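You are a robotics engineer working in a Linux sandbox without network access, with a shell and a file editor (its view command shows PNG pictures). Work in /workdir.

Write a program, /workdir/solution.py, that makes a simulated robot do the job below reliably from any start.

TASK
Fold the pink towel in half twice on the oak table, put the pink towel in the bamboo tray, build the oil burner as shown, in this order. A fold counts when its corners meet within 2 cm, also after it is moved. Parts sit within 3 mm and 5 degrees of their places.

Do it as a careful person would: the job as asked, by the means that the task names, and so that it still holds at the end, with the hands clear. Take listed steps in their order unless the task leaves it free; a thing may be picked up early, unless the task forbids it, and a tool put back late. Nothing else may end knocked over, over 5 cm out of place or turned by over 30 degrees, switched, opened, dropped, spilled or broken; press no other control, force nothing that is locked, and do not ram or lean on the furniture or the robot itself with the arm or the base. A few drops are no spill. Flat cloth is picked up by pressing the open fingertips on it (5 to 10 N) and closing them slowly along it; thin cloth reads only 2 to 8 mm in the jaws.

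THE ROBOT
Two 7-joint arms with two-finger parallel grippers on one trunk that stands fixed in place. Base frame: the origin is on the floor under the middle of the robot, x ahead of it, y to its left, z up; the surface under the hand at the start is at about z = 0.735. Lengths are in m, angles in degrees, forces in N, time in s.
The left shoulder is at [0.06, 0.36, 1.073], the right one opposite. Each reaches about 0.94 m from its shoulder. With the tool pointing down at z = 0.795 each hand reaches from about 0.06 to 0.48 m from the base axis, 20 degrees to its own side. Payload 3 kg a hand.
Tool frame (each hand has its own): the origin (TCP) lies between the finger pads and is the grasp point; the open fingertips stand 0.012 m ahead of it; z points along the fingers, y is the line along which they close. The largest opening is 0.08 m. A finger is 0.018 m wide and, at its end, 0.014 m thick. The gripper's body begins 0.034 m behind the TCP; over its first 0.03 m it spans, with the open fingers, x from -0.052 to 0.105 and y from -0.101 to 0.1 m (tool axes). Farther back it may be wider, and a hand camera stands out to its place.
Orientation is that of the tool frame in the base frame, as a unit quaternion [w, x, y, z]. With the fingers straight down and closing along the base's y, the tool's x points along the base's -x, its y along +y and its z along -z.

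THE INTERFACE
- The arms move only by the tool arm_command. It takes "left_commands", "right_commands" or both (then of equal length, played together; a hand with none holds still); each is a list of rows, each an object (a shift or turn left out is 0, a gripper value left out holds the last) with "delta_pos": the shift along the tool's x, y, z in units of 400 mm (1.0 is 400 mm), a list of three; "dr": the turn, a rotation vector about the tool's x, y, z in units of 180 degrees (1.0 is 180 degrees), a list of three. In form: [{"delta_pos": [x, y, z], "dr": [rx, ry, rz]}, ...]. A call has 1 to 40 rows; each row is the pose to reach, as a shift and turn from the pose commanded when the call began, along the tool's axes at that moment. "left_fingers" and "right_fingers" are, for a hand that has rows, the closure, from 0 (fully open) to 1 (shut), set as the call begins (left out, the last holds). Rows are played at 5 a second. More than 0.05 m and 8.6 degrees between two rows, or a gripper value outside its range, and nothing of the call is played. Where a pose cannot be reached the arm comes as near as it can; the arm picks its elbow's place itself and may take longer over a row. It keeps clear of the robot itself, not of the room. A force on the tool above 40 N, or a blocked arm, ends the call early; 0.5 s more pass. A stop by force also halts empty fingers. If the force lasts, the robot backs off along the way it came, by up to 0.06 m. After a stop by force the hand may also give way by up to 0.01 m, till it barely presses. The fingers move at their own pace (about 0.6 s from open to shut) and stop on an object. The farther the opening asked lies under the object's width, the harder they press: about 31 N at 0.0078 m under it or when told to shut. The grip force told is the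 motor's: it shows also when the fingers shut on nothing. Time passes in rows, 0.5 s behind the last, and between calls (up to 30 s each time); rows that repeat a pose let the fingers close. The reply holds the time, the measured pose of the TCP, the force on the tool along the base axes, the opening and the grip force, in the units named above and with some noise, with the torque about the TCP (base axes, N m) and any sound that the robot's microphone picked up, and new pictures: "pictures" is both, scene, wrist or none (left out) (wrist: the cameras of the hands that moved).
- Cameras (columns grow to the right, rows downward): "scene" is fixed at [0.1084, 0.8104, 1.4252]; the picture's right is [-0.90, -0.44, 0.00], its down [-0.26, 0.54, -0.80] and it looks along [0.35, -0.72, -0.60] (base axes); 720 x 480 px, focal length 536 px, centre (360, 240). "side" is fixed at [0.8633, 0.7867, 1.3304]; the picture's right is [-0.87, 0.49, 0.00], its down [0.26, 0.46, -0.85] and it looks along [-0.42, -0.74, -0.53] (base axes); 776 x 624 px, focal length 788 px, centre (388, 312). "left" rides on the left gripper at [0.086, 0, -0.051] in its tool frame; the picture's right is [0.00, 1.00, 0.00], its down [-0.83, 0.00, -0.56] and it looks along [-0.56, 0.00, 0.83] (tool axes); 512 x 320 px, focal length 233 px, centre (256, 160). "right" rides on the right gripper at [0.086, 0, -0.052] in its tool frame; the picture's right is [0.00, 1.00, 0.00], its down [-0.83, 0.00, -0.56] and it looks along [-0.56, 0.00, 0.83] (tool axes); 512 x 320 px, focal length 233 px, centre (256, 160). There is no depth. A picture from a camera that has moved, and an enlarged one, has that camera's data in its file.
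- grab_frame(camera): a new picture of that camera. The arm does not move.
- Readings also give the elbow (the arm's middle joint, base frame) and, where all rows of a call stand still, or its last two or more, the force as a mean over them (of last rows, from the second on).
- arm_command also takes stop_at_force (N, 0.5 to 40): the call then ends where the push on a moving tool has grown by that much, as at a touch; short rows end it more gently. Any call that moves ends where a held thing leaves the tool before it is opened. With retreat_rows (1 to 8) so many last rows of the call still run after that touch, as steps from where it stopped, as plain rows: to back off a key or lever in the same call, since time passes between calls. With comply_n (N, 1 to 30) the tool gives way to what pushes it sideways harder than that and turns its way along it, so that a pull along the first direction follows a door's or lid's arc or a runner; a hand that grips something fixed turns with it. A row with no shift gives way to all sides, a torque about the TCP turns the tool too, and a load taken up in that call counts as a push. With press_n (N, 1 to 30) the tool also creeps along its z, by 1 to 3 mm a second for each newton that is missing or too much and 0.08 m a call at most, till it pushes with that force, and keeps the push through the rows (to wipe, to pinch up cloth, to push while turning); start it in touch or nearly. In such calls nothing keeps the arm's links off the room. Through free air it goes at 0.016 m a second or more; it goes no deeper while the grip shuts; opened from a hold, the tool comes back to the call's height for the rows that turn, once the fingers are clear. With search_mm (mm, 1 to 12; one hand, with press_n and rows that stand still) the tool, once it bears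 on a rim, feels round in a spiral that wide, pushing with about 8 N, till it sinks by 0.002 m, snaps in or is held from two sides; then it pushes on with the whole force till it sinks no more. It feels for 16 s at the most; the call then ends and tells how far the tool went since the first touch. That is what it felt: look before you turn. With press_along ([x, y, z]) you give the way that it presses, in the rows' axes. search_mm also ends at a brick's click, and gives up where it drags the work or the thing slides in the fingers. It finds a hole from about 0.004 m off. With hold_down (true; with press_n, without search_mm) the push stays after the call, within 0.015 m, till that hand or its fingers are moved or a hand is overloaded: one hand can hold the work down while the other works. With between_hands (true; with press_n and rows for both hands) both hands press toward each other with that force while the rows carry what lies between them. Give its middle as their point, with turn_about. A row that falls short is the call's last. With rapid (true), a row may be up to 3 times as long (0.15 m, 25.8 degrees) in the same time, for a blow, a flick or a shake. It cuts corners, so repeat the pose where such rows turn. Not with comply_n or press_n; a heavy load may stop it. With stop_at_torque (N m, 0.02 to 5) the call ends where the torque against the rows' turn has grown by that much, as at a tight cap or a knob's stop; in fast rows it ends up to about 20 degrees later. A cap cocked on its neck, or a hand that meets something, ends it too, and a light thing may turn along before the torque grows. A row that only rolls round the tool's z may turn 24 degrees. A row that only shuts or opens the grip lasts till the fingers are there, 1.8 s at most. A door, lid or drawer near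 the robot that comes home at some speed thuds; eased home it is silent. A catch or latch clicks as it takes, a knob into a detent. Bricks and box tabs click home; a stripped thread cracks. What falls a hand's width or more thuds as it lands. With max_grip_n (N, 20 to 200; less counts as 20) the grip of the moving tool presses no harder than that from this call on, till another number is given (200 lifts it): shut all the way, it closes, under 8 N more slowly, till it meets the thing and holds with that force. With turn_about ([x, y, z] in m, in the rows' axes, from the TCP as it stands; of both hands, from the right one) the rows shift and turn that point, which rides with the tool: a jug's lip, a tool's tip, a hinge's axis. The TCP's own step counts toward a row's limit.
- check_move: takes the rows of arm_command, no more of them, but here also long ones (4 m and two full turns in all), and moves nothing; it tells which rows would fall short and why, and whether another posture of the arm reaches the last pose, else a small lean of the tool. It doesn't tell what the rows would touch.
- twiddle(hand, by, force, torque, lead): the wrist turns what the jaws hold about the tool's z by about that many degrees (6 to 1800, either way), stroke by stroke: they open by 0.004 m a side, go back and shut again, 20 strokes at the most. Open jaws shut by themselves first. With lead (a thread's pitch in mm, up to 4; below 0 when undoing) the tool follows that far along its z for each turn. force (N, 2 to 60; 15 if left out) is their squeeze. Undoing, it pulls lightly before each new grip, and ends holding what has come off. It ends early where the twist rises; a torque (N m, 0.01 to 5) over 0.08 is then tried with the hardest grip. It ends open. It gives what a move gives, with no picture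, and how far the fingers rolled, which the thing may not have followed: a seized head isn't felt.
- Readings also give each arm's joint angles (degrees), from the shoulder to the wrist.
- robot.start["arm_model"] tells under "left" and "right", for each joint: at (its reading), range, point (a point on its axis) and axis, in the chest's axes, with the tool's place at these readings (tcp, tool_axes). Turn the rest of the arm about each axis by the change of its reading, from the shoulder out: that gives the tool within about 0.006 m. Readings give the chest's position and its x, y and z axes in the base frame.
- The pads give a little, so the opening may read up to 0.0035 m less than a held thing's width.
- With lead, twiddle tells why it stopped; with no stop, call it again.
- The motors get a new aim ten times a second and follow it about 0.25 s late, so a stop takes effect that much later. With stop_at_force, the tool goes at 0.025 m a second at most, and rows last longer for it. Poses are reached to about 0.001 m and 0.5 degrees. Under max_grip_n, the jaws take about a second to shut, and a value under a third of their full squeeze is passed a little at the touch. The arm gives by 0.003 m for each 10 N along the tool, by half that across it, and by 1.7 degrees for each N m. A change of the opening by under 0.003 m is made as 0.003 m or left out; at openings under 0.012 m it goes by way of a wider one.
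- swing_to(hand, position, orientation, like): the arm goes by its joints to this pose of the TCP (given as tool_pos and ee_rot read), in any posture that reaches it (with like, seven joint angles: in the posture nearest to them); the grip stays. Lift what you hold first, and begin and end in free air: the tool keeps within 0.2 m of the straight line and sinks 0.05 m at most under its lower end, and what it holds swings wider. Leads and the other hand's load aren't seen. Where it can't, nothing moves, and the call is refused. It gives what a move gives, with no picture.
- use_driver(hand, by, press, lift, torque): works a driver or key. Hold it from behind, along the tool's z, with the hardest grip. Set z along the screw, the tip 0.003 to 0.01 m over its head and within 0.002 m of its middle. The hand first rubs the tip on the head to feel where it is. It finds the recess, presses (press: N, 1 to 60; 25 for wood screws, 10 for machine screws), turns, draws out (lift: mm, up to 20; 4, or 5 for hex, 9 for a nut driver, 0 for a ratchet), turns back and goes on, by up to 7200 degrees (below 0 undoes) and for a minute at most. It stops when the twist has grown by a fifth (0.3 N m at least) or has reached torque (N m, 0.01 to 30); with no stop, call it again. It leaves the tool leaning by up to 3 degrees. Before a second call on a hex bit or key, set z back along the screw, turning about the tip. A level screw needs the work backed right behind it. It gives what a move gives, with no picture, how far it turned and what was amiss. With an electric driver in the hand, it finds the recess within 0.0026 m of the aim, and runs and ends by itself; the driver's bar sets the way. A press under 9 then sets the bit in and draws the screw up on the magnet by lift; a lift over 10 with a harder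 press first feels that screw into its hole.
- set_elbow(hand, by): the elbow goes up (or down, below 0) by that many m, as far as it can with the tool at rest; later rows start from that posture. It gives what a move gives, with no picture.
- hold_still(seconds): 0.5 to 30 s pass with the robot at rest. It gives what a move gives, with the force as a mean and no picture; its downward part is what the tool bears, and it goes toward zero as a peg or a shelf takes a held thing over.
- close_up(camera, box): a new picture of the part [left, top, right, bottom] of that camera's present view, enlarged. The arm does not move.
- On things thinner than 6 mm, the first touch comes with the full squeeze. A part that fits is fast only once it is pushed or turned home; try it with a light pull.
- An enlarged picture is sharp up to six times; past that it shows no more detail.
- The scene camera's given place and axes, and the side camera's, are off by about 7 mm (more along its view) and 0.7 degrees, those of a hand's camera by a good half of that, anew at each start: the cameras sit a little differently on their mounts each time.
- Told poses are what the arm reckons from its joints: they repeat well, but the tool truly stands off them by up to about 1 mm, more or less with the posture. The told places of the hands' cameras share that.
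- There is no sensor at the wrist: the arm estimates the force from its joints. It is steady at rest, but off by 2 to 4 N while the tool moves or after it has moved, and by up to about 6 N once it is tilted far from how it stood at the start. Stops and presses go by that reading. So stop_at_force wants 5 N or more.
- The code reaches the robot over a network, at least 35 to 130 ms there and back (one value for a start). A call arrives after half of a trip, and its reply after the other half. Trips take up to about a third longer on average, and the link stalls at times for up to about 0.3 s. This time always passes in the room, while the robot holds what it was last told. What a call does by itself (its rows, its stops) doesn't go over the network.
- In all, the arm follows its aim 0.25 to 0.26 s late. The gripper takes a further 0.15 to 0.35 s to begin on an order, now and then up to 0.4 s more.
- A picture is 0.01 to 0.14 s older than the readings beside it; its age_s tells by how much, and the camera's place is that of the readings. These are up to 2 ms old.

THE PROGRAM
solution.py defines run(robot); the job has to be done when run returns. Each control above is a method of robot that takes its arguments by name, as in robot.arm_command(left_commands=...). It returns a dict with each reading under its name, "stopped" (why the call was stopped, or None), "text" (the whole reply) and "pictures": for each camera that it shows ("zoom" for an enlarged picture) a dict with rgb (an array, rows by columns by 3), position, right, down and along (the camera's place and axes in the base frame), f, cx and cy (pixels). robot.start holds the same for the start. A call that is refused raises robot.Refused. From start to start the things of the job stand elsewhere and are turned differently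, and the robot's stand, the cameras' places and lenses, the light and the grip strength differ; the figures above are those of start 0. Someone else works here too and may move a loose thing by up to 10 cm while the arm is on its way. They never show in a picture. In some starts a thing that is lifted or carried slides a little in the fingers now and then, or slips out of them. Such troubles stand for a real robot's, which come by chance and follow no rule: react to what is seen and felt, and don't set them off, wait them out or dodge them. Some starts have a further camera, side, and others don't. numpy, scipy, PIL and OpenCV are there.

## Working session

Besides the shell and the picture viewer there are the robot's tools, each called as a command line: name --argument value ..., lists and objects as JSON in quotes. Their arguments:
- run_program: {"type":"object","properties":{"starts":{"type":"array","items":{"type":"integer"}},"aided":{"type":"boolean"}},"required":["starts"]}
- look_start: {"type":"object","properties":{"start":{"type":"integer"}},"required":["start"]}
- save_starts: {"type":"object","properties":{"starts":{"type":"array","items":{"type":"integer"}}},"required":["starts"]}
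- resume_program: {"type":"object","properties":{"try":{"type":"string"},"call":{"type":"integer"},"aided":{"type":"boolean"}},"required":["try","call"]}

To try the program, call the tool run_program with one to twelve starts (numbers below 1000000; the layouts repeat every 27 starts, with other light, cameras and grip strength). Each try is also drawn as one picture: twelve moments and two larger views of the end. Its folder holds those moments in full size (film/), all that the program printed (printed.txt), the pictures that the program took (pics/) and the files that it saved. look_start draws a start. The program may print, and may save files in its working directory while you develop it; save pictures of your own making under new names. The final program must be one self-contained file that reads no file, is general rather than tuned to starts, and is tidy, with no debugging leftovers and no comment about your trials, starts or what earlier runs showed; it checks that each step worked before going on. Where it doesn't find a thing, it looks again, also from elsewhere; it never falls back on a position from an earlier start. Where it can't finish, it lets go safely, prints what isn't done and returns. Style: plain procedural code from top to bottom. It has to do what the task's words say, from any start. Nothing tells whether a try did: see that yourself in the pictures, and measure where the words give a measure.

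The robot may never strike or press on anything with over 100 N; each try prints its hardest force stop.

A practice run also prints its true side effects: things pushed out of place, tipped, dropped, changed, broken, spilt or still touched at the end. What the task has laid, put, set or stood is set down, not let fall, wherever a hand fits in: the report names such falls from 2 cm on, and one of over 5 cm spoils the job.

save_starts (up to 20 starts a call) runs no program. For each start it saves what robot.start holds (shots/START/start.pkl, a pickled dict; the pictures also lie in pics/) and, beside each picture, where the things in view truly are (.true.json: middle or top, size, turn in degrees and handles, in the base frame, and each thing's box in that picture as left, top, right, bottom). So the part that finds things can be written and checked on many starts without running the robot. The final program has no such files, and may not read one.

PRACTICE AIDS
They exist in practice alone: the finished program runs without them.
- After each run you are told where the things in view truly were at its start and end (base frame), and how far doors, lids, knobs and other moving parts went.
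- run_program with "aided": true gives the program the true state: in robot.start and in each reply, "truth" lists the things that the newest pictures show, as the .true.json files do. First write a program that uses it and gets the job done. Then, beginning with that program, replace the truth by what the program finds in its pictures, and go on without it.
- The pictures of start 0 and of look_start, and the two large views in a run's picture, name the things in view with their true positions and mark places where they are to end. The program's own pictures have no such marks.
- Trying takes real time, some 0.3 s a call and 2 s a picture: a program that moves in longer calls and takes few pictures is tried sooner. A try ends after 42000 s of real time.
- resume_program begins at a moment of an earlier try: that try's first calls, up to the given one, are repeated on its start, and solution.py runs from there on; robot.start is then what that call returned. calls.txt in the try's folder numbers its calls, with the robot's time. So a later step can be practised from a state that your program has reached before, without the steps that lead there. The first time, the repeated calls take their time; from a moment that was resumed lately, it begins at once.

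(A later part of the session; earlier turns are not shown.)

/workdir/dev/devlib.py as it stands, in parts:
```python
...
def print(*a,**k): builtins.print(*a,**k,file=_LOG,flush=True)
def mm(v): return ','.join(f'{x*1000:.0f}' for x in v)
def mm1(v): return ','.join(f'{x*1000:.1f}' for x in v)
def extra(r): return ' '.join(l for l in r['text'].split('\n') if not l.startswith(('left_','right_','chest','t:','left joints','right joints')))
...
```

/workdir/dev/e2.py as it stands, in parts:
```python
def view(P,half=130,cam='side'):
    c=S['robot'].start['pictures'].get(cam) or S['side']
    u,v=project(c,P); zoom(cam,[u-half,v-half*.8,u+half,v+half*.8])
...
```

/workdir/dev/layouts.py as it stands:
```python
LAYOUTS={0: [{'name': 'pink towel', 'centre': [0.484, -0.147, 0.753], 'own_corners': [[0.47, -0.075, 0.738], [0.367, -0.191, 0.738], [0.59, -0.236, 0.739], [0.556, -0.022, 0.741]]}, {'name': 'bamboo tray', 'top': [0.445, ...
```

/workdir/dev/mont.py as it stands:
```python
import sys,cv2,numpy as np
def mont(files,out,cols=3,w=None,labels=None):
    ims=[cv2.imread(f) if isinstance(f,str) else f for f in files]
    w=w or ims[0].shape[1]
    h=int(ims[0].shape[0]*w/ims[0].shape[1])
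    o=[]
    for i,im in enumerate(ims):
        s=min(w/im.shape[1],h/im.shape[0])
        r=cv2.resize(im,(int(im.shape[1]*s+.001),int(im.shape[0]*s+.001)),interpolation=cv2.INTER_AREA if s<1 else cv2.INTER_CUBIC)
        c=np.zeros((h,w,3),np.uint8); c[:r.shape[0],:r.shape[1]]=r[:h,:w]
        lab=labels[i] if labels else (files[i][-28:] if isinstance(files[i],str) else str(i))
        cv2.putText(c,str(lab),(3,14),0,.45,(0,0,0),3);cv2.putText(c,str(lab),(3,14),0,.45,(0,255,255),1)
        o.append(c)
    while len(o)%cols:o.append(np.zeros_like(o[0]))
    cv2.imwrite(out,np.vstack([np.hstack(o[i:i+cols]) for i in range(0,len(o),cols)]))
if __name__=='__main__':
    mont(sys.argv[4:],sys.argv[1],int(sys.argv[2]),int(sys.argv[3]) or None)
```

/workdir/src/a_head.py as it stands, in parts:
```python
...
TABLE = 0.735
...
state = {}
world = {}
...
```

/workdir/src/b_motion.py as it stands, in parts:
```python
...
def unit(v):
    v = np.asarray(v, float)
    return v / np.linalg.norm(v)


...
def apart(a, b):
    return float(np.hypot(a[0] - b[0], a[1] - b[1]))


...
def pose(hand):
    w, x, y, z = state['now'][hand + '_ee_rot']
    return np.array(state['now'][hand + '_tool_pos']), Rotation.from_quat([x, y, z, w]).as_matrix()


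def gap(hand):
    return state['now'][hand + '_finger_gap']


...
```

```bash
cd /workdir; for s in 2 8 5; do grep -v -E "^  gap|over: rel" runs/017_start$s/log.txt | sed 's/the left tool went since the first touch/went/' | tr '\n' ' ' | sed 's/offset/\n/g' | cut -c1-330; echo; done; grep -A4 chimney runs/017_start6/log.txt; grep -B1 -A3 MOVED runs/017_start{8,10,7,2}/log.txt | cut -c1-140 | grep -A1 MOVED; grep -h -A2 "dish" runs/017_start5/log.txt; sed -n 20,32p runs/017_start6/calls.txt | tr '\n' ';'
```

```text
layout 2 front 0.345 middle -0.09 
 -0.1,2.0 tealight pitch 20 yaws 60 -20 clear 12,18   guarded dz 0.4,-0.3,0.3 Fz 1.2   [47.4] went: [0.0029, 0.0046, 0.0002]   search dz 3.4,4.2,0.3 Fz 3.3 dt 20.0   => 615,247,755 tilt 0 foot 0.747 off 2, base 615,248,746 -90.0 
 -0.6,1.9 chimney pitch -10 yaws -40 -40 clear 17,34   guarded dz 0.6,-0.0,4.4 Fz 0.6   [67.3] went: [0.0004, 0.0017, -0.0057] stopped in row 3 (left hand): it sank and bears again, or is held from two sides   search dz 1.0,1.4,-1.3 Fz 0.6 dt 5.4   => 615,251,781 tilt 0 foot 0.747 off 0,3 base 615,251,746 -90.0 
 0.8,-1.8 dish pitch 0 yaws -40 -40 clear 19,7   guarded dz 0.2,-0.2,-1.6 Fz -0.6   [101.1] went: [-0.0001, 0.0057, -0.0002]   search dz 0.1,6.0,-2.8 Fz 6.5 dt 19.7   => 615,255,818 tilt 0 foot 0.808 off 0, base 615,254,746 -98.0 
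 1.7,1.1 bottle pitch 20 yaws -40 -90 clear 37,17   guarded dz -0.1,-0.4,6.6 Fz 1.0   [135.2] went: [-0.0011, -0.0054, -0.0036]   search dz -1.3,-6.4,2.4 Fz 5.2 dt 18.9   => 608,192,777 tilt 0 foot 0.747 off 1,-3 base 618,251,746 -99.0 
 -1.6,-1.2 bottle pitch -10 yaws -40 -100 clear 66,12   guarded dz 0.2,0.3,2.2 Fz 1.2   [170.1] went: [-0.0055, 0.0015, -0.0012]   search dz -5.0,1.9,1.0 Fz 6.7 dt 19.3   => 622,313,777 tilt 0 foot 0.747 off -5,3 base 614,253,746 -98.0 

layout 8 front 0.295 middle -0.04 
 -0.9,1.8 tealight pitch 0 yaws -110 -20 clear 7,19  MOVED 409,235,747 tilt 0 foot 0.739  MOVED 391,237,747 tilt 0 foot 0.739   guarded dz 0.7,-0.4,4.2 Fz -1.0   [54.4] went: [-0.0045, 0.0012, -0.0025]   search dz -4.0,0.5,0.9 Fz 6.5 dt 19.6   => 558,298,755 tilt 0 foot 0.747 off -5, base 559,297,746 -94.0 
 2.0,-0.2 chimney pitch 0 yaws -40 -40 clear 24,35   guarded dz -0.3,0.1,3.8 Fz 0.6   [89.2] went: [0.0025, 0.0046, -0.0002]   search dz 2.1,4.9,-1.6 Fz 5.9 dt 19.9   => 564,302,781 tilt 0 foot 0.747 off 5,5 base 563,302,746 -105.0 
 -0.8,1.8 dish pitch 0 yaws -40 -10 clear 37,7   guarded dz -0.9,-0.4,-1.9 Fz 2.2   [124.9] went: [0.0027, 0.0045, 0.0004]   search dz 2.8,4.4,-2.1 Fz 5.4 dt 19.9   => 564,308,818 tilt 0 foot 0.808 off 1, base 563,309,746 -107.0 
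 0.5,-1.9 bottle pitch 20 yaws -40 -110 clear 32,15   guarded dz 0.3,0.0,5.2 Fz -0.1   [159.8] went: [-0.0007, 0.0056, -0.0002]   search dz -0.1,5.7,2.4 Fz 6.9 dt 19.4   => 544,253,777 tilt 0 foot 0.747 off -1,1 base 564,310,746 -109.0 
 1.4,-1.5 bottle pitch 20 yaws -40 50 clear 34,16   guarded dz -0.3,0.4,4.8 Fz -1.4   [196.9] went: [0.0024, 0.0052, 0.0]   search dz 2.8,4.9,1.6 Fz 5.2 dt 20.0   => 586,370,777 tilt 0 foot 0.747 off 2,3 base 563,315,746 -113.0 

layout 5 front 0.345 middle -0.09 
 0.7,-1.9 tealight pitch 20 yaws -40 -30 clear 23,18   [44.3] went: [-0.001, 0.0052, -0.0002]   search dz -0.2,4.7,1.0 Fz 5.3 dt 17.9   => 668,143,755 tilt 0 foot 0.747 off 5, base 668,143,746 -104.0 
 0.7,-1.9 chimney pitch 10 yaws -60 -40 clear 18,34   [79.3] went: [0.0024, 0.0053, -0.0004]   search dz 2.0,4.9,-1.1 Fz 6.5 dt 18.3   => 669,146,781 tilt 0 foot 0.747 off 1,3 base 669,146,746 -112.0 
 -2.0,-0.2 dish pitch 0 yaws -40 -40 clear 48,7   [112.7] went: [-0.0049, -0.0027, -0.002]   search dz -4.3,-2.2,2.5 Fz 6.0 dt 17.6   => 663,143,818 tilt 0 foot 0.808 off -6,- base 664,143,746 -117.0 
 -0.4,1.9 bottle pitch 20 yaws -150 -100 clear 16,16   [135.9] went: [-0.0019, -0.0033, -0.0061] stopped in row 3 (left hand): it sank and bears again, or is held from two sides   search dz -1.3,-3.4,2.5 Fz -0.1 dt 7.0   => 634,91,777 tilt 0 foot 0.747 off -3,1 base 663,144,746 -118.0 
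 1.9,0.7 bottle pitch -10 yaws -40 -110 clear 48,13   [169.3] went: [0.0003, -0.0057, -0.0054]   search dz 0.9,-6.3,1.8 Fz 5.2 dt 17.5   => 696,197,777 tilt 0 foot 0.747 off 5,0 base 666,145,746 -120.0 

offset -0.0,0.0 chimney pitch 0 yaws -40 -40 clear 91,35
  gap 57.7,58.1 force 0.0 rel 2,4,-55 0
  [61.5] stopped in row 1 (left hand): the held thing left the tool
  LOST ['561,439,769 tilt 0 foot 0.735']
offset -0.0,0.0 dish pitch 10 yaws -40 -40 clear 38,56
runs/017_start8/log.txt: MOVED 409,235,747 tilt 0 foot 0.739
runs/017_start8/log.txt: MOVED 391,237,747 tilt 0 foot 0.739
runs/017_start8/log.txt-  gap 36.3,36.3 force 20.0 rel -1,0,-14 2
--
runs/017_start10/log.txt: MOVED 431,433,769 tilt 0 foot 0.739
runs/017_start10/log.txt-  gap 18.2,18.2 force 18.8 rel 0,-1,-27 0
offset -2.0,-0.2 dish pitch 0 yaws -40 -40 clear 48,7
  gap 56.5,56.5 force 16.6 rel -0,-1,-9 1
  over: rel -0,0,-16 1 gap 55.8
20 23.2 s arm_command;21 24.4 s arm_command;22 24.5 s grab_frame;23 28.1 s arm_command;24 28.3 s grab_frame;25 29.3 s arm_command;26 31.9 s arm_command;27 48.9 s arm_command;28 50.6 s arm_command;29 52.0 s arm_command;30 52.1 s grab_frame;31 55.3 s arm_command;32 55.4 s grab_frame;
```

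```bash
cd /workdir; cat > dev/pk.py <<'X'
import pickle,glob,cv2,numpy as np,sys
sys.path.insert(0,'/workdir/dev')
from mont import mont
def load(run):
    out=[]
    for n,v,t,now,lay in pickle.load(open(run+'/pics.pkl','rb')):
        v=dict(v); v['rgb']=cv2.imdecode(np.frombuffer(v.pop('png'),np.uint8),1); v.update(name=n,truth=t,now=now,lay=lay,run=run); out.append(v)
    return out
if __name__=='__main__':
    # pk.py glob cols width names(comma) [from to]
    V=[v for r in sorted(glob.glob('/workdir/runs/'+sys.argv[1])) for v in load(r) if any(v['name'].startswith(k) for k in sys.argv[4].split(','))]
    if len(sys.argv)>5: V=V[int(sys.argv[5]):int(sys.argv[6])]
    mont([v['rgb'][:,:,::-1].copy() for v in V],'/workdir/tmp/a.png',int(sys.argv[2]),int(sys.argv[3]),labels=[v['run'].split('start')[1]+' '+v['name'] for v in V]); print(len(V))
X
python3 dev/pk.py 017_start5 5 400 survey,parts,pre,at,held,over,after 0 30
```

```text
30
```

View /workdir/tmp/a.png

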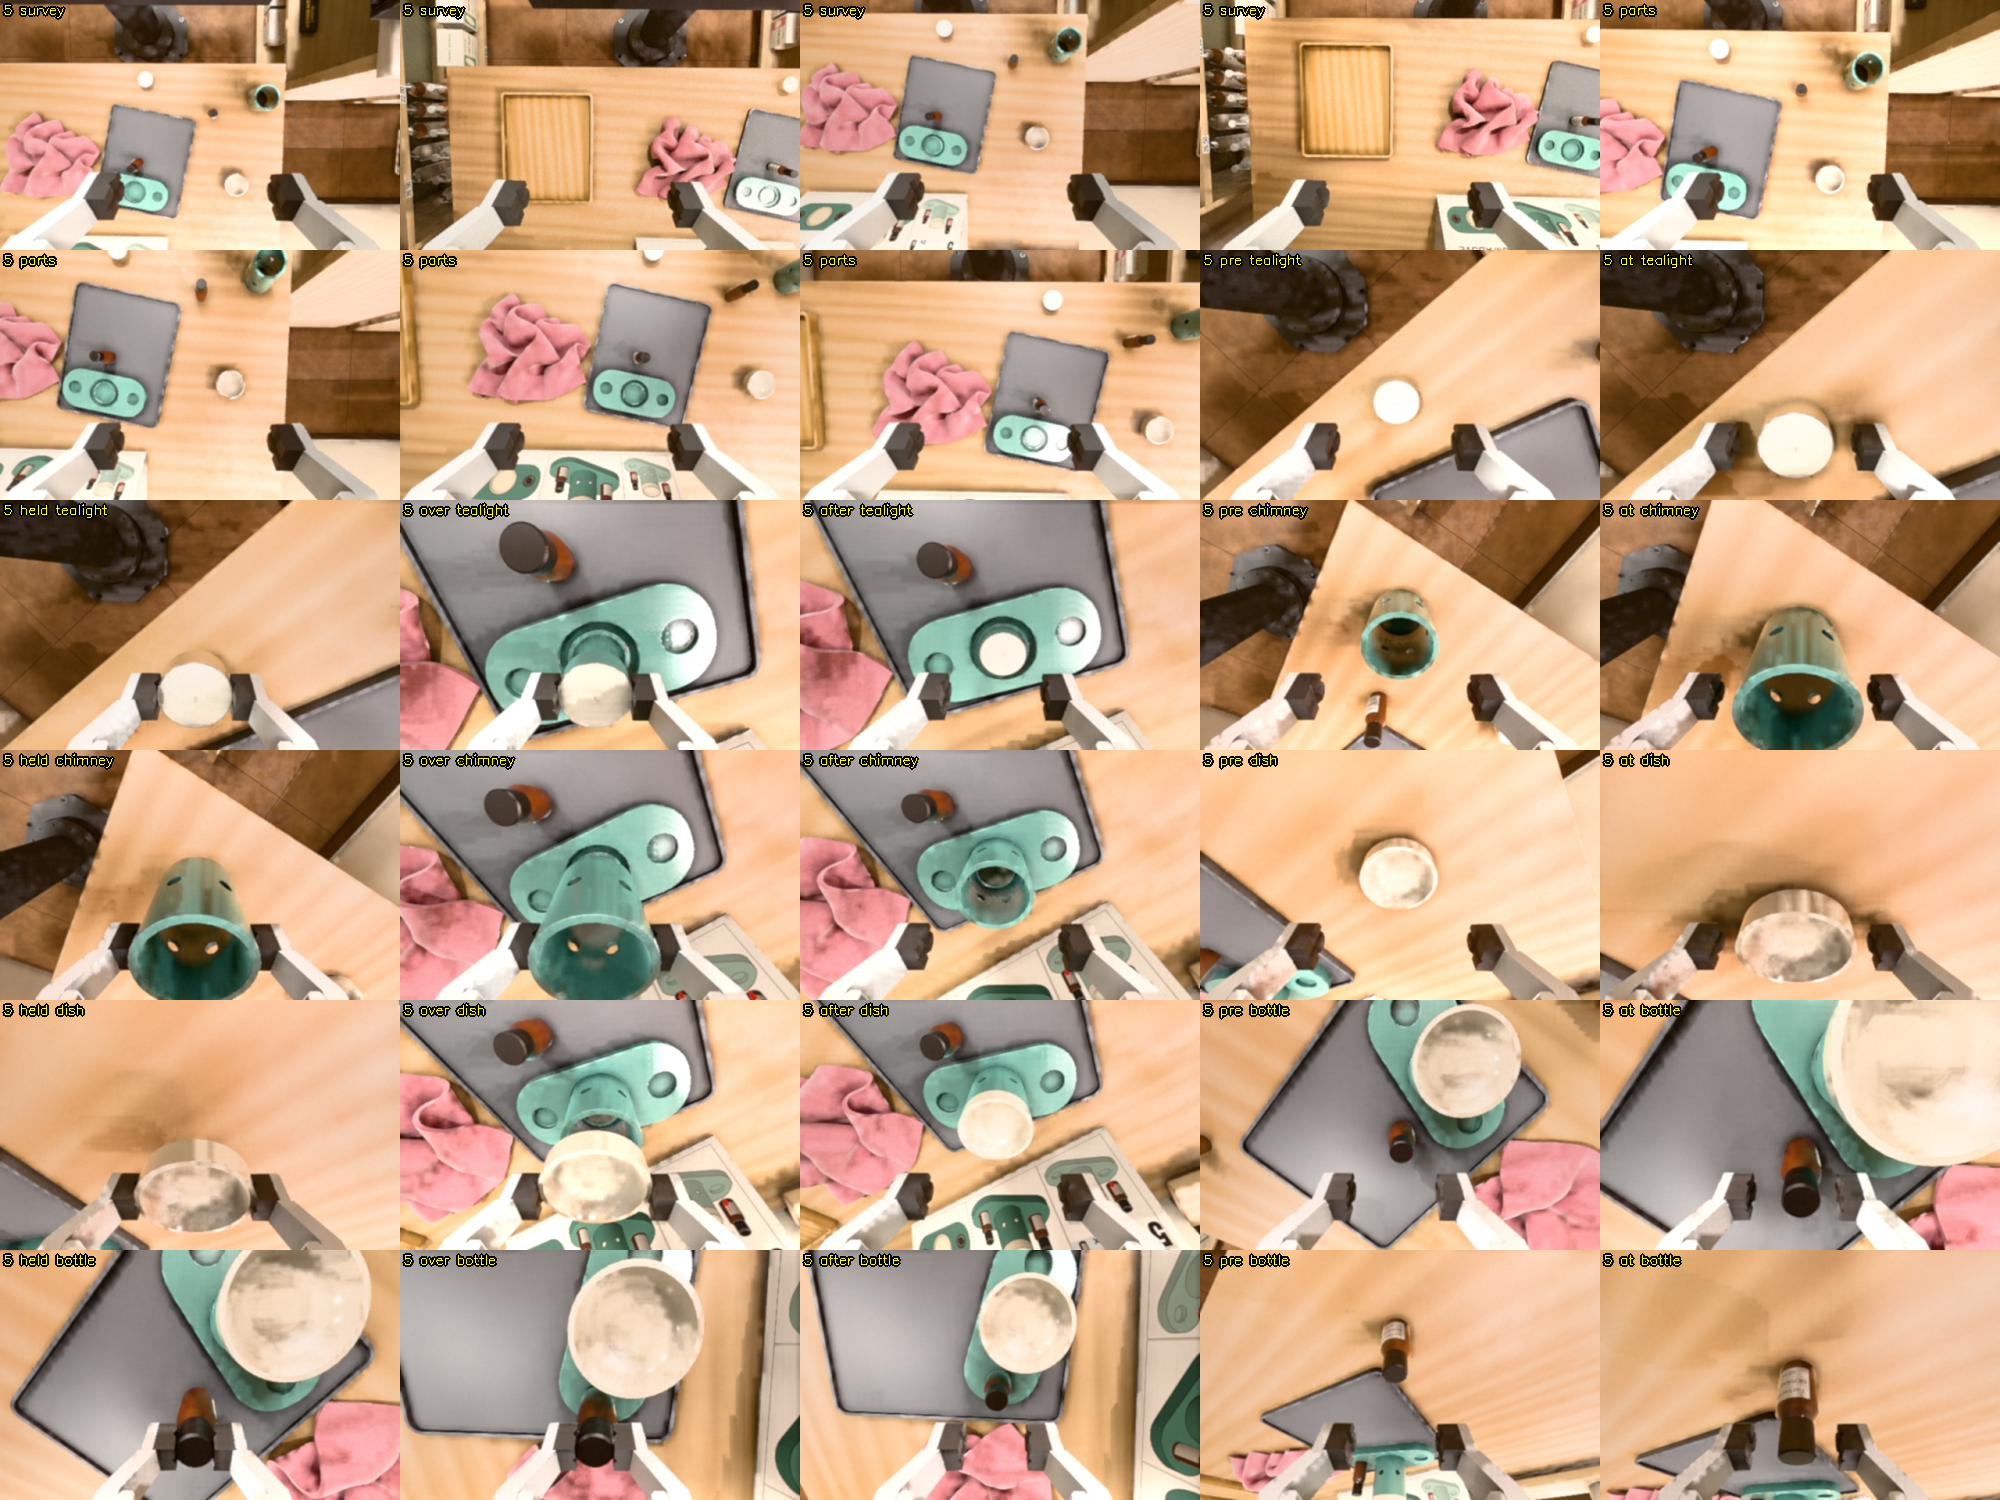

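```bash
cd /workdir; cat > dev/col.py <<'X'
import sys; sys.path.insert(0,'dev')
from pk import *
from layouts import LAYOUTS
def project(c,P):
    d=np.asarray(P,float)-c['position']; z=d@c['along']
    return np.stack([c['cx']+c['f']*(d@c['right'])/z,c['cy']+c['f']*(d@c['down'])/z],-1)
ims=[]
for r in sorted(glob.glob('runs/017*')):
    V=[v for v in load(r) if v['name']=='survey']; L=LAYOUTS[V[0]['lay']['n']]
    for v in V[2:4]:
        s=''
        def col(P,k=2):
            u,w=project(v,P).round().astype(int)
            if not(3<u<508 and 3<w<210): return None
            return np.median(v['rgb'][w-k:w+k+1,u-k:u+k+1].reshape(-1,3),0)
        g=lambda n:[t for t in L if t['name']==n][0]
        b=np.array(g('bamboo tray').get('top') or g('bamboo tray')['centre'])
        c=np.array(g('pink towel')['own_corners']); bs=g('burner base'); a=np.radians(bs['yaw'])
        for n,P,k in(('wood',b+[-.12,.16,-.005],6),('towel',c[3]*.8+c.mean(0)*.2,3),('bamboo',b,6),('base',np.array(bs['centre'])+[.038*np.cos(a),.038*np.sin(a),.007],1),('tray',g('burner parts tray')['centre'],8),('tea',np.array(g('unlit tealight')['centre'])+[0,0,.008],2),('dish',g('oil dish')['centre'],3)):
            q=col(P,k)
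            if q is not None: s+=f" {n} {','.join(str(int(x)) for x in q)}"
        print(r[-2:],v['hand'][0],s)
        ims.append(v['rgb'][:,:,::-1].copy())
mont(ims,'tmp/a.png',6,330)
X
python3 dev/col.py
```

```text
t0 l  towel 230,146,148 base 152,201,184 tray 136,131,129 tea 225,207,193 dish 221,197,174
t0 r  wood 254,206,155 towel 253,173,178 bamboo 255,212,150
t1 l  wood 254,193,123 towel 255,164,160 base 150,193,165 tray 101,94,84 tea 255,241,215 dish 254,244,208
t1 r  wood 239,205,170 towel 239,167,165 bamboo 234,183,116 dish 244,233,213
10 l  wood 224,187,148 towel 227,163,171 base 95,129,119 tray 97,130,121 tea 231,229,221 dish 228,222,210
10 r  wood 255,225,185 towel 255,180,182 bamboo 255,210,145 tea 255,253,230 dish 255,247,222
11 l  towel 225,152,158 base 127,184,173 tray 148,155,159 tea 235,233,223 dish 233,224,204
11 r  wood 224,189,153 towel 233,175,184 bamboo 234,191,139 dish 240,229,218
t2 l  towel 236,162,167 base 118,162,150 tray 149,146,146 tea 243,231,224 dish 239,219,196
t2 r  wood 238,201,155 towel 241,163,167 bamboo 242,195,128 tea 249,247,232
t3 l  towel 247,178,178 tea 244,235,222 dish 250,236,215
t3 r  wood 252,215,179 towel 253,183,188 bamboo 255,212,163 dish 253,240,221
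t4 l  towel 255,195,184 tray 156,148,146 tea 255,253,238 dish 245,212,184
t4 r  wood 218,184,147 towel 219,161,160 bamboo 218,175,119 tray 102,102,100
t5 l  towel 236,156,159 base 140,189,171 tray 138,132,130 tea 251,243,234 dish 223,196,169
t5 r  wood 255,212,162 towel 255,176,172 bamboo 255,209,148 base 179,235,208 tray 154,139,125 tea 255,255,247
t6 l  towel 255,171,180 base 168,236,223 tray 170,171,177 tea 247,240,233 dish 249,234,217
t6 r  wood 228,187,147 towel 224,151,153 bamboo 234,191,141 base 170,219,205 tray 161,161,161
t7 l  wood 255,216,151 towel 255,180,185 base 167,236,225 tray 116,121,130 tea 255,255,255 dish 254,250,238
t7 r  wood 245,210,175 towel 248,167,167 bamboo 243,193,130
t8 l  towel 247,156,149 base 177,235,203 tray 160,152,141 tea 255,246,228 dish 247,229,194
t8 r  wood 255,231,170 towel 255,231,222 bamboo 255,238,168 dish 255,255,254
t9 l  towel 248,168,170 base 163,229,202 tray 145,147,141 tea 255,249,233 dish 194,186,165
t9 r  wood 255,246,182 towel 255,196,193 bamboo 255,245,171 base 75,119,97 tray 190,190,186 tea 255,255,255
```

View /workdir/tmp/a.png

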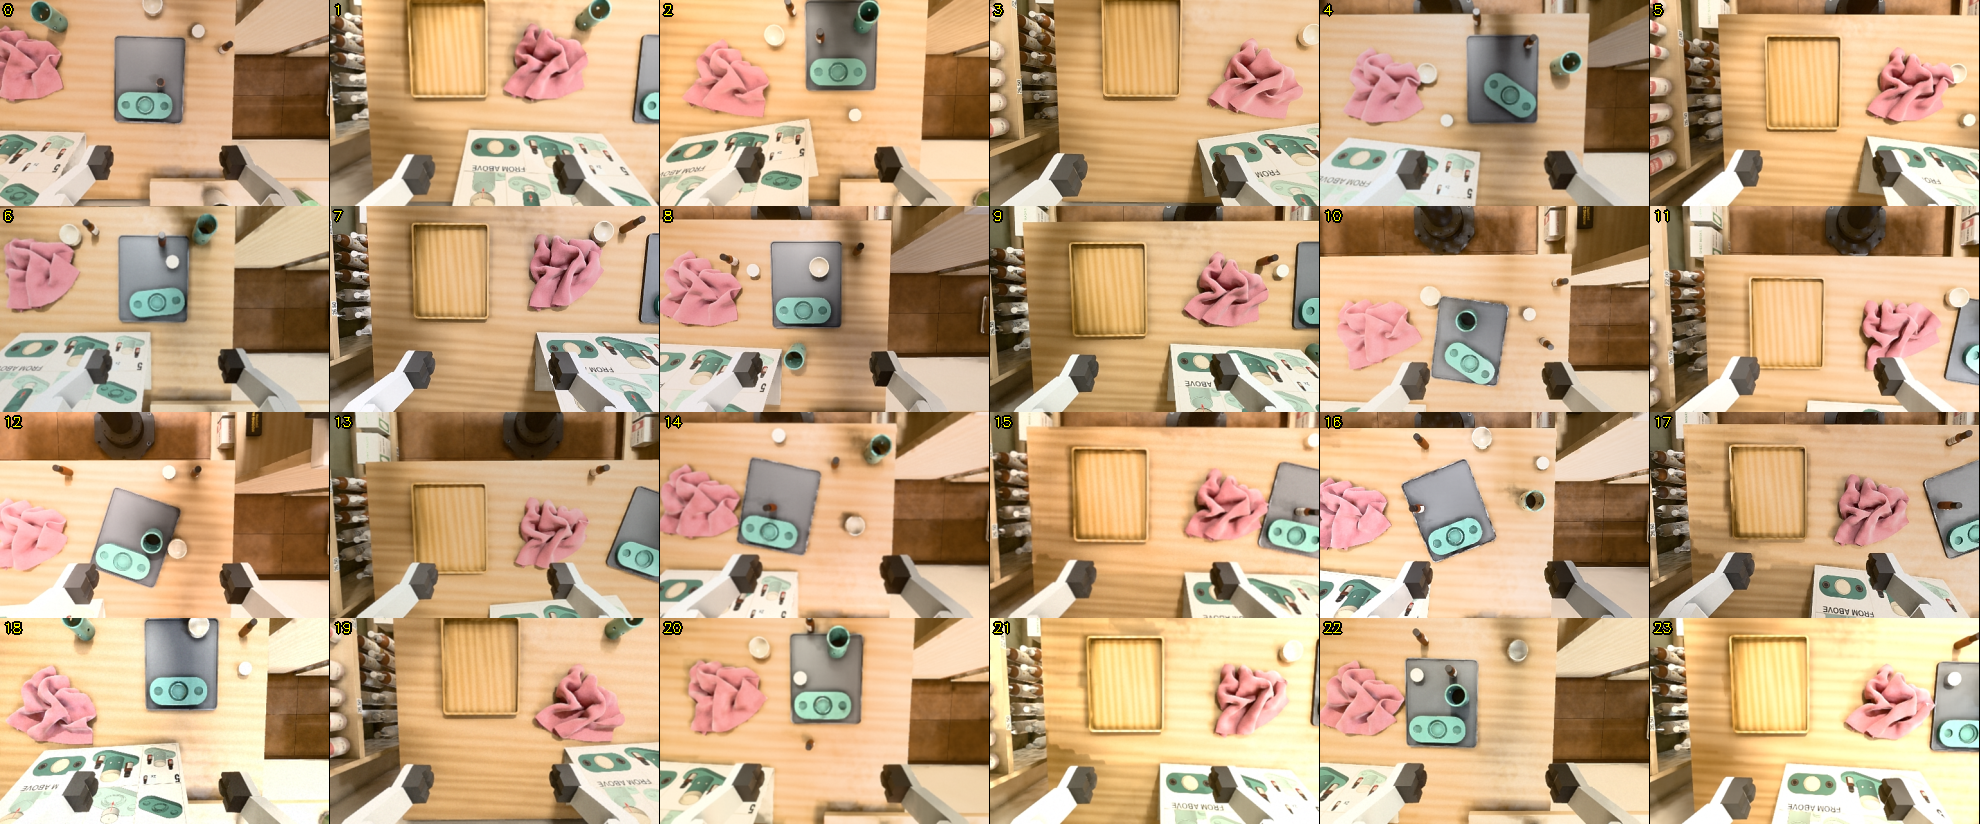

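```bash
cd /workdir; cat > src/c_see.py <<'X'
# ---------------------------------------------------------------- cameras

def project(view, points):
    d = np.asarray(points, float) - view['position']
    depth = np.maximum(d @ view['along'], 1e-3)
    return np.stack([view['cx'] + view['f'] * (d @ view['right']) / depth,
                     view['cy'] + view['f'] * (d @ view['down']) / depth], -1)


def rays(view, pixels):
    pixels = np.asarray(pixels, float)
    return (view['along'] + (pixels[..., :1] - view['cx']) / view['f'] * view['right']
            + (pixels[..., 1:] - view['cy']) / view['f'] * view['down'])


def locate(view, pixels, z):
    """Where the rays through these pixels meet the level z."""
    ray = rays(view, pixels)
    return view['position'] + ray * (z - view['position'][2]) / np.minimum(ray[..., 2:], -1e-3)


def sample(image, pixels):
    """The image's values at pixels (any shape by 2); NaN outside it."""
    flat = np.asarray(pixels, np.float32).reshape(-1, 2) - 0.5
    count = len(flat)
    grid = np.pad(flat, ((0, -count % 512), (0, 0))).reshape(-1, 512, 2)
    values = cv2.remap(image, grid, None, cv2.INTER_LINEAR, borderValue=(np.nan,) * 4)
    return values.reshape(-1, *image.shape[2:])[:count].reshape(*np.shape(pixels)[:-1], *image.shape[2:])


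def finger_mask(view):
    """The pixels that the fingers hide."""
    p, R = view['tool']
    mask = np.zeros(view['rgb'].shape[:2], np.uint8)
    for side in (-1, 1):
        corners = [(x * wide, side * (view['gap'] / 2 + y), z) for z, wide, thick in ((0.013, 0.0105, 0.0155), (-0.04, 0.014, 0.03))
                   for x in (-1, 1) for y in (-0.0015, thick)]
        hull = cv2.convexHull(project(view, p + np.array(corners) @ R.T).round().astype(np.int32))
        cv2.fillConvexPoly(mask, hull, 1)
    return mask > 0


def on_table(points, margin=0.0):
    depth, across = points[..., 0] - world['front'], points[..., 1] - world['middle']
    return (depth > margin) & (depth < 0.68 - margin) & (np.abs(across) < 0.6 - margin)


def pixel_grid(view):
    rows, columns = view['rgb'].shape[:2]
    return np.stack(np.meshgrid(np.arange(columns) + 0.5, np.arange(rows) + 0.5), -1)


# ---------------------------------------------------------------- seeing the towel

def pinkness(view):
    r, g, b = cv2.split(cv2.GaussianBlur(view['rgb'].astype(np.float32), (0, 0), 0.8))
    return (r - g - 1.3 * np.abs(g - b)) / (r + 30)


def towel_mask(view):
    pink = pinkness(view)
    pink[~on_table(locate(view, pixel_grid(view), TABLE), -0.05)] = -1
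    core = ndimage.binary_opening(pink > 0.13, iterations=2)
    loose = ndimage.binary_opening(pink > 0.03)
    labels, count = ndimage.label(loose)
    if not core.any():
        return core
    loose = ndimage.binary_fill_holes(labels == 1 + np.argmax(ndimage.sum(core, labels, range(1, count + 1))))
    level = ndimage.maximum_filter(ndimage.median_filter(pink, 3), 7) / 2 - 0.04
    return loose & (ndimage.binary_erosion(loose, iterations=3) | (pink > level))


def towel_outline(view, z=TABLE + 0.003):
    """The towel's outline, counter-clockwise in steps of 2 mm, or None; also whether all of it is in view."""
    mask = towel_mask(view)
    if mask.sum() < 300:
        return None, False
    hidden = finger_mask(view)
    hidden[[0, -1]] = hidden[:, [0, -1]] = True
    whole = not (ndimage.binary_dilation(mask, iterations=2) & hidden).any()
    fine = cv2.resize(cv2.GaussianBlur(mask.astype(np.float32), (0, 0), 0.7), None, fx=3, fy=3) > 0.45
    contour = max(cv2.findContours(fine.astype(np.uint8), cv2.RETR_EXTERNAL, cv2.CHAIN_APPROX_NONE)[0], key=len)
    points = locate(view, (contour[:, 0] + 0.5) / 3, z)
    points = ndimage.uniform_filter1d(points, 7, axis=0, mode='wrap')
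    if signed_area(points) < 0:
        points = points[::-1]
    run = np.r_[0, np.cumsum(np.linalg.norm(np.diff(points, axis=0), axis=1))]
    steps = np.arange(0, run[-1], 0.002)
    return np.stack([np.interp(steps, run, points[:, k]) for k in range(3)], 1), whole


def signed_area(points):
    x, y = points[:, 0], points[:, 1]
    return float(x @ np.roll(y, -1) - y @ np.roll(x, -1)) / 2


def outline_corners(edge):
    """Convex corners of an outline as (index, how much like a corner of flat cloth it is)."""
    def turn(reach):
        a, b = edge - np.roll(edge, reach, 0), np.roll(edge, -reach, 0) - edge
        return np.degrees(np.arctan2(a[:, 0] * b[:, 1] - a[:, 1] * b[:, 0], (a * b).sum(1)))

    near, far = turn(5), turn(16)
    peaks = np.nonzero((near + far == ndimage.maximum_filter1d(near + far, 31, mode='wrap')) & (far > 40))[0]
    return [(i, min(near[i], far[i], 80) / 80 - max(0, abs(near[i] - far[i]) - 12) / 80 - max(0, far[i] - 110) / 60) for i in peaks]


def hem_pairs(edge):
    """Pairs of corners that may end one hem, the likeliest first, as (score, first index, second index)."""
    corners, pairs = outline_corners(edge), []
    for i, first in corners:
        for j, second in corners:
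            run = np.roll(edge, -i, 0)[:(j - i) % len(edge) + 1]
            length = apart(edge[i], edge[j])
            if 0.15 < length < 0.42:
                bulge = np.abs(np.cross(run - edge[i], unit(edge[j] - edge[i]))[:, 2]).max()
                detour = len(run) * 0.002 / length - 1
                pairs.append((first + second + 5 * length - 12 * bulge - 2 * detour, i, j))
    return sorted(pairs, reverse=True)


X
cat > dev/off.py <<'X'
# offline access to the solution's parts
import sys,glob; sys.path.insert(0,'/workdir/dev')
from pk import load
from mont import mont
from layouts import LAYOUTS
for f in sorted(glob.glob('/workdir/src/[a-e]_*.py')): exec(compile(open(f).read(),f,'exec'))
def mm(v): return ','.join(f'{x*1000:.0f}' for x in v)
def mm1(v): return ','.join(f'{x*1000:.1f}' for x in v)
KIND={'unlit tealight':'tealight','burner chimney':'chimney','oil dish':'dish','geranium oil bottle':'bottle'}
def prep(v):
    h=v['hand']; state['now']=v['now']
    if 'tool' not in v: v['tool']=pose(h); v['gap']=gap(h)
    for k in('position','right','down','along'): v[k]=np.array(v[k],float)
    L=LAYOUTS[v['lay']['n']]; b=[t for t in L if t['name']=='bamboo tray'][0]; b=np.array(b.get('top') or b['centre'])
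    world.update(bamboo=b,front=b[0]-.2,middle=b[1]+.345); return v
def views(pat,*names):
    for r in sorted(glob.glob('/workdir/runs/'+pat)):
        try: V=load(r)
        except FileNotFoundError: continue
        for v in V:
            if not names or v['name'].startswith(names): yield prep(v)
def bgr(v): return v['rgb'][:,:,::-1].copy()
def draw(im,v,P,col=(255,0,0),closed=True):
    cv2.polylines(im,[((project(v,P)-.5)*16).round().astype(np.int32)],closed,col,1,cv2.LINE_AA,4)
def label(im,v,P,s,col=(255,0,0)):
    u,w=project(v,P); cv2.circle(im,(int(u),int(w)),3,col,1); cv2.putText(im,s,(int(u)+4,int(w)),0,.4,col)
def tag(v): return v['run'].split('/')[-1].replace('_start','/')+' '+v['name']
X
cat > dev/t1.py <<'X'
from off import *
ims=[]
for v in views('017*','parts','survey'):
    e,whole=towel_outline(v)
    if not whole or apart(v['position'],e.mean(0))>.25: continue
    im=bgr(v); draw(im,v,e)
    for i,s in outline_corners(e): label(im,v,e[i],f'{s:.1f}',(0,0,0))
    P=hem_pairs(e)
    for (s,i,j),c in zip(P,((0,160,0),(0,0,255))): draw(im,v,e[[i,j]],c)
    u,w=project(v,e.mean(0)).astype(int); im=cv2.copyMakeBorder(im,120,120,120,120,0)[w+20:w+220,u+10:u+230]
    cv2.putText(im,' '.join(f'{p[0]:.1f}' for p in P[:2]),(5,190),0,.5,(0,0,0)); ims.append(im)
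mont(ims[:28],'tmp/a.png',7,280); print(len(ims))
X
python3 dev/t1.py
```

```text
17
```

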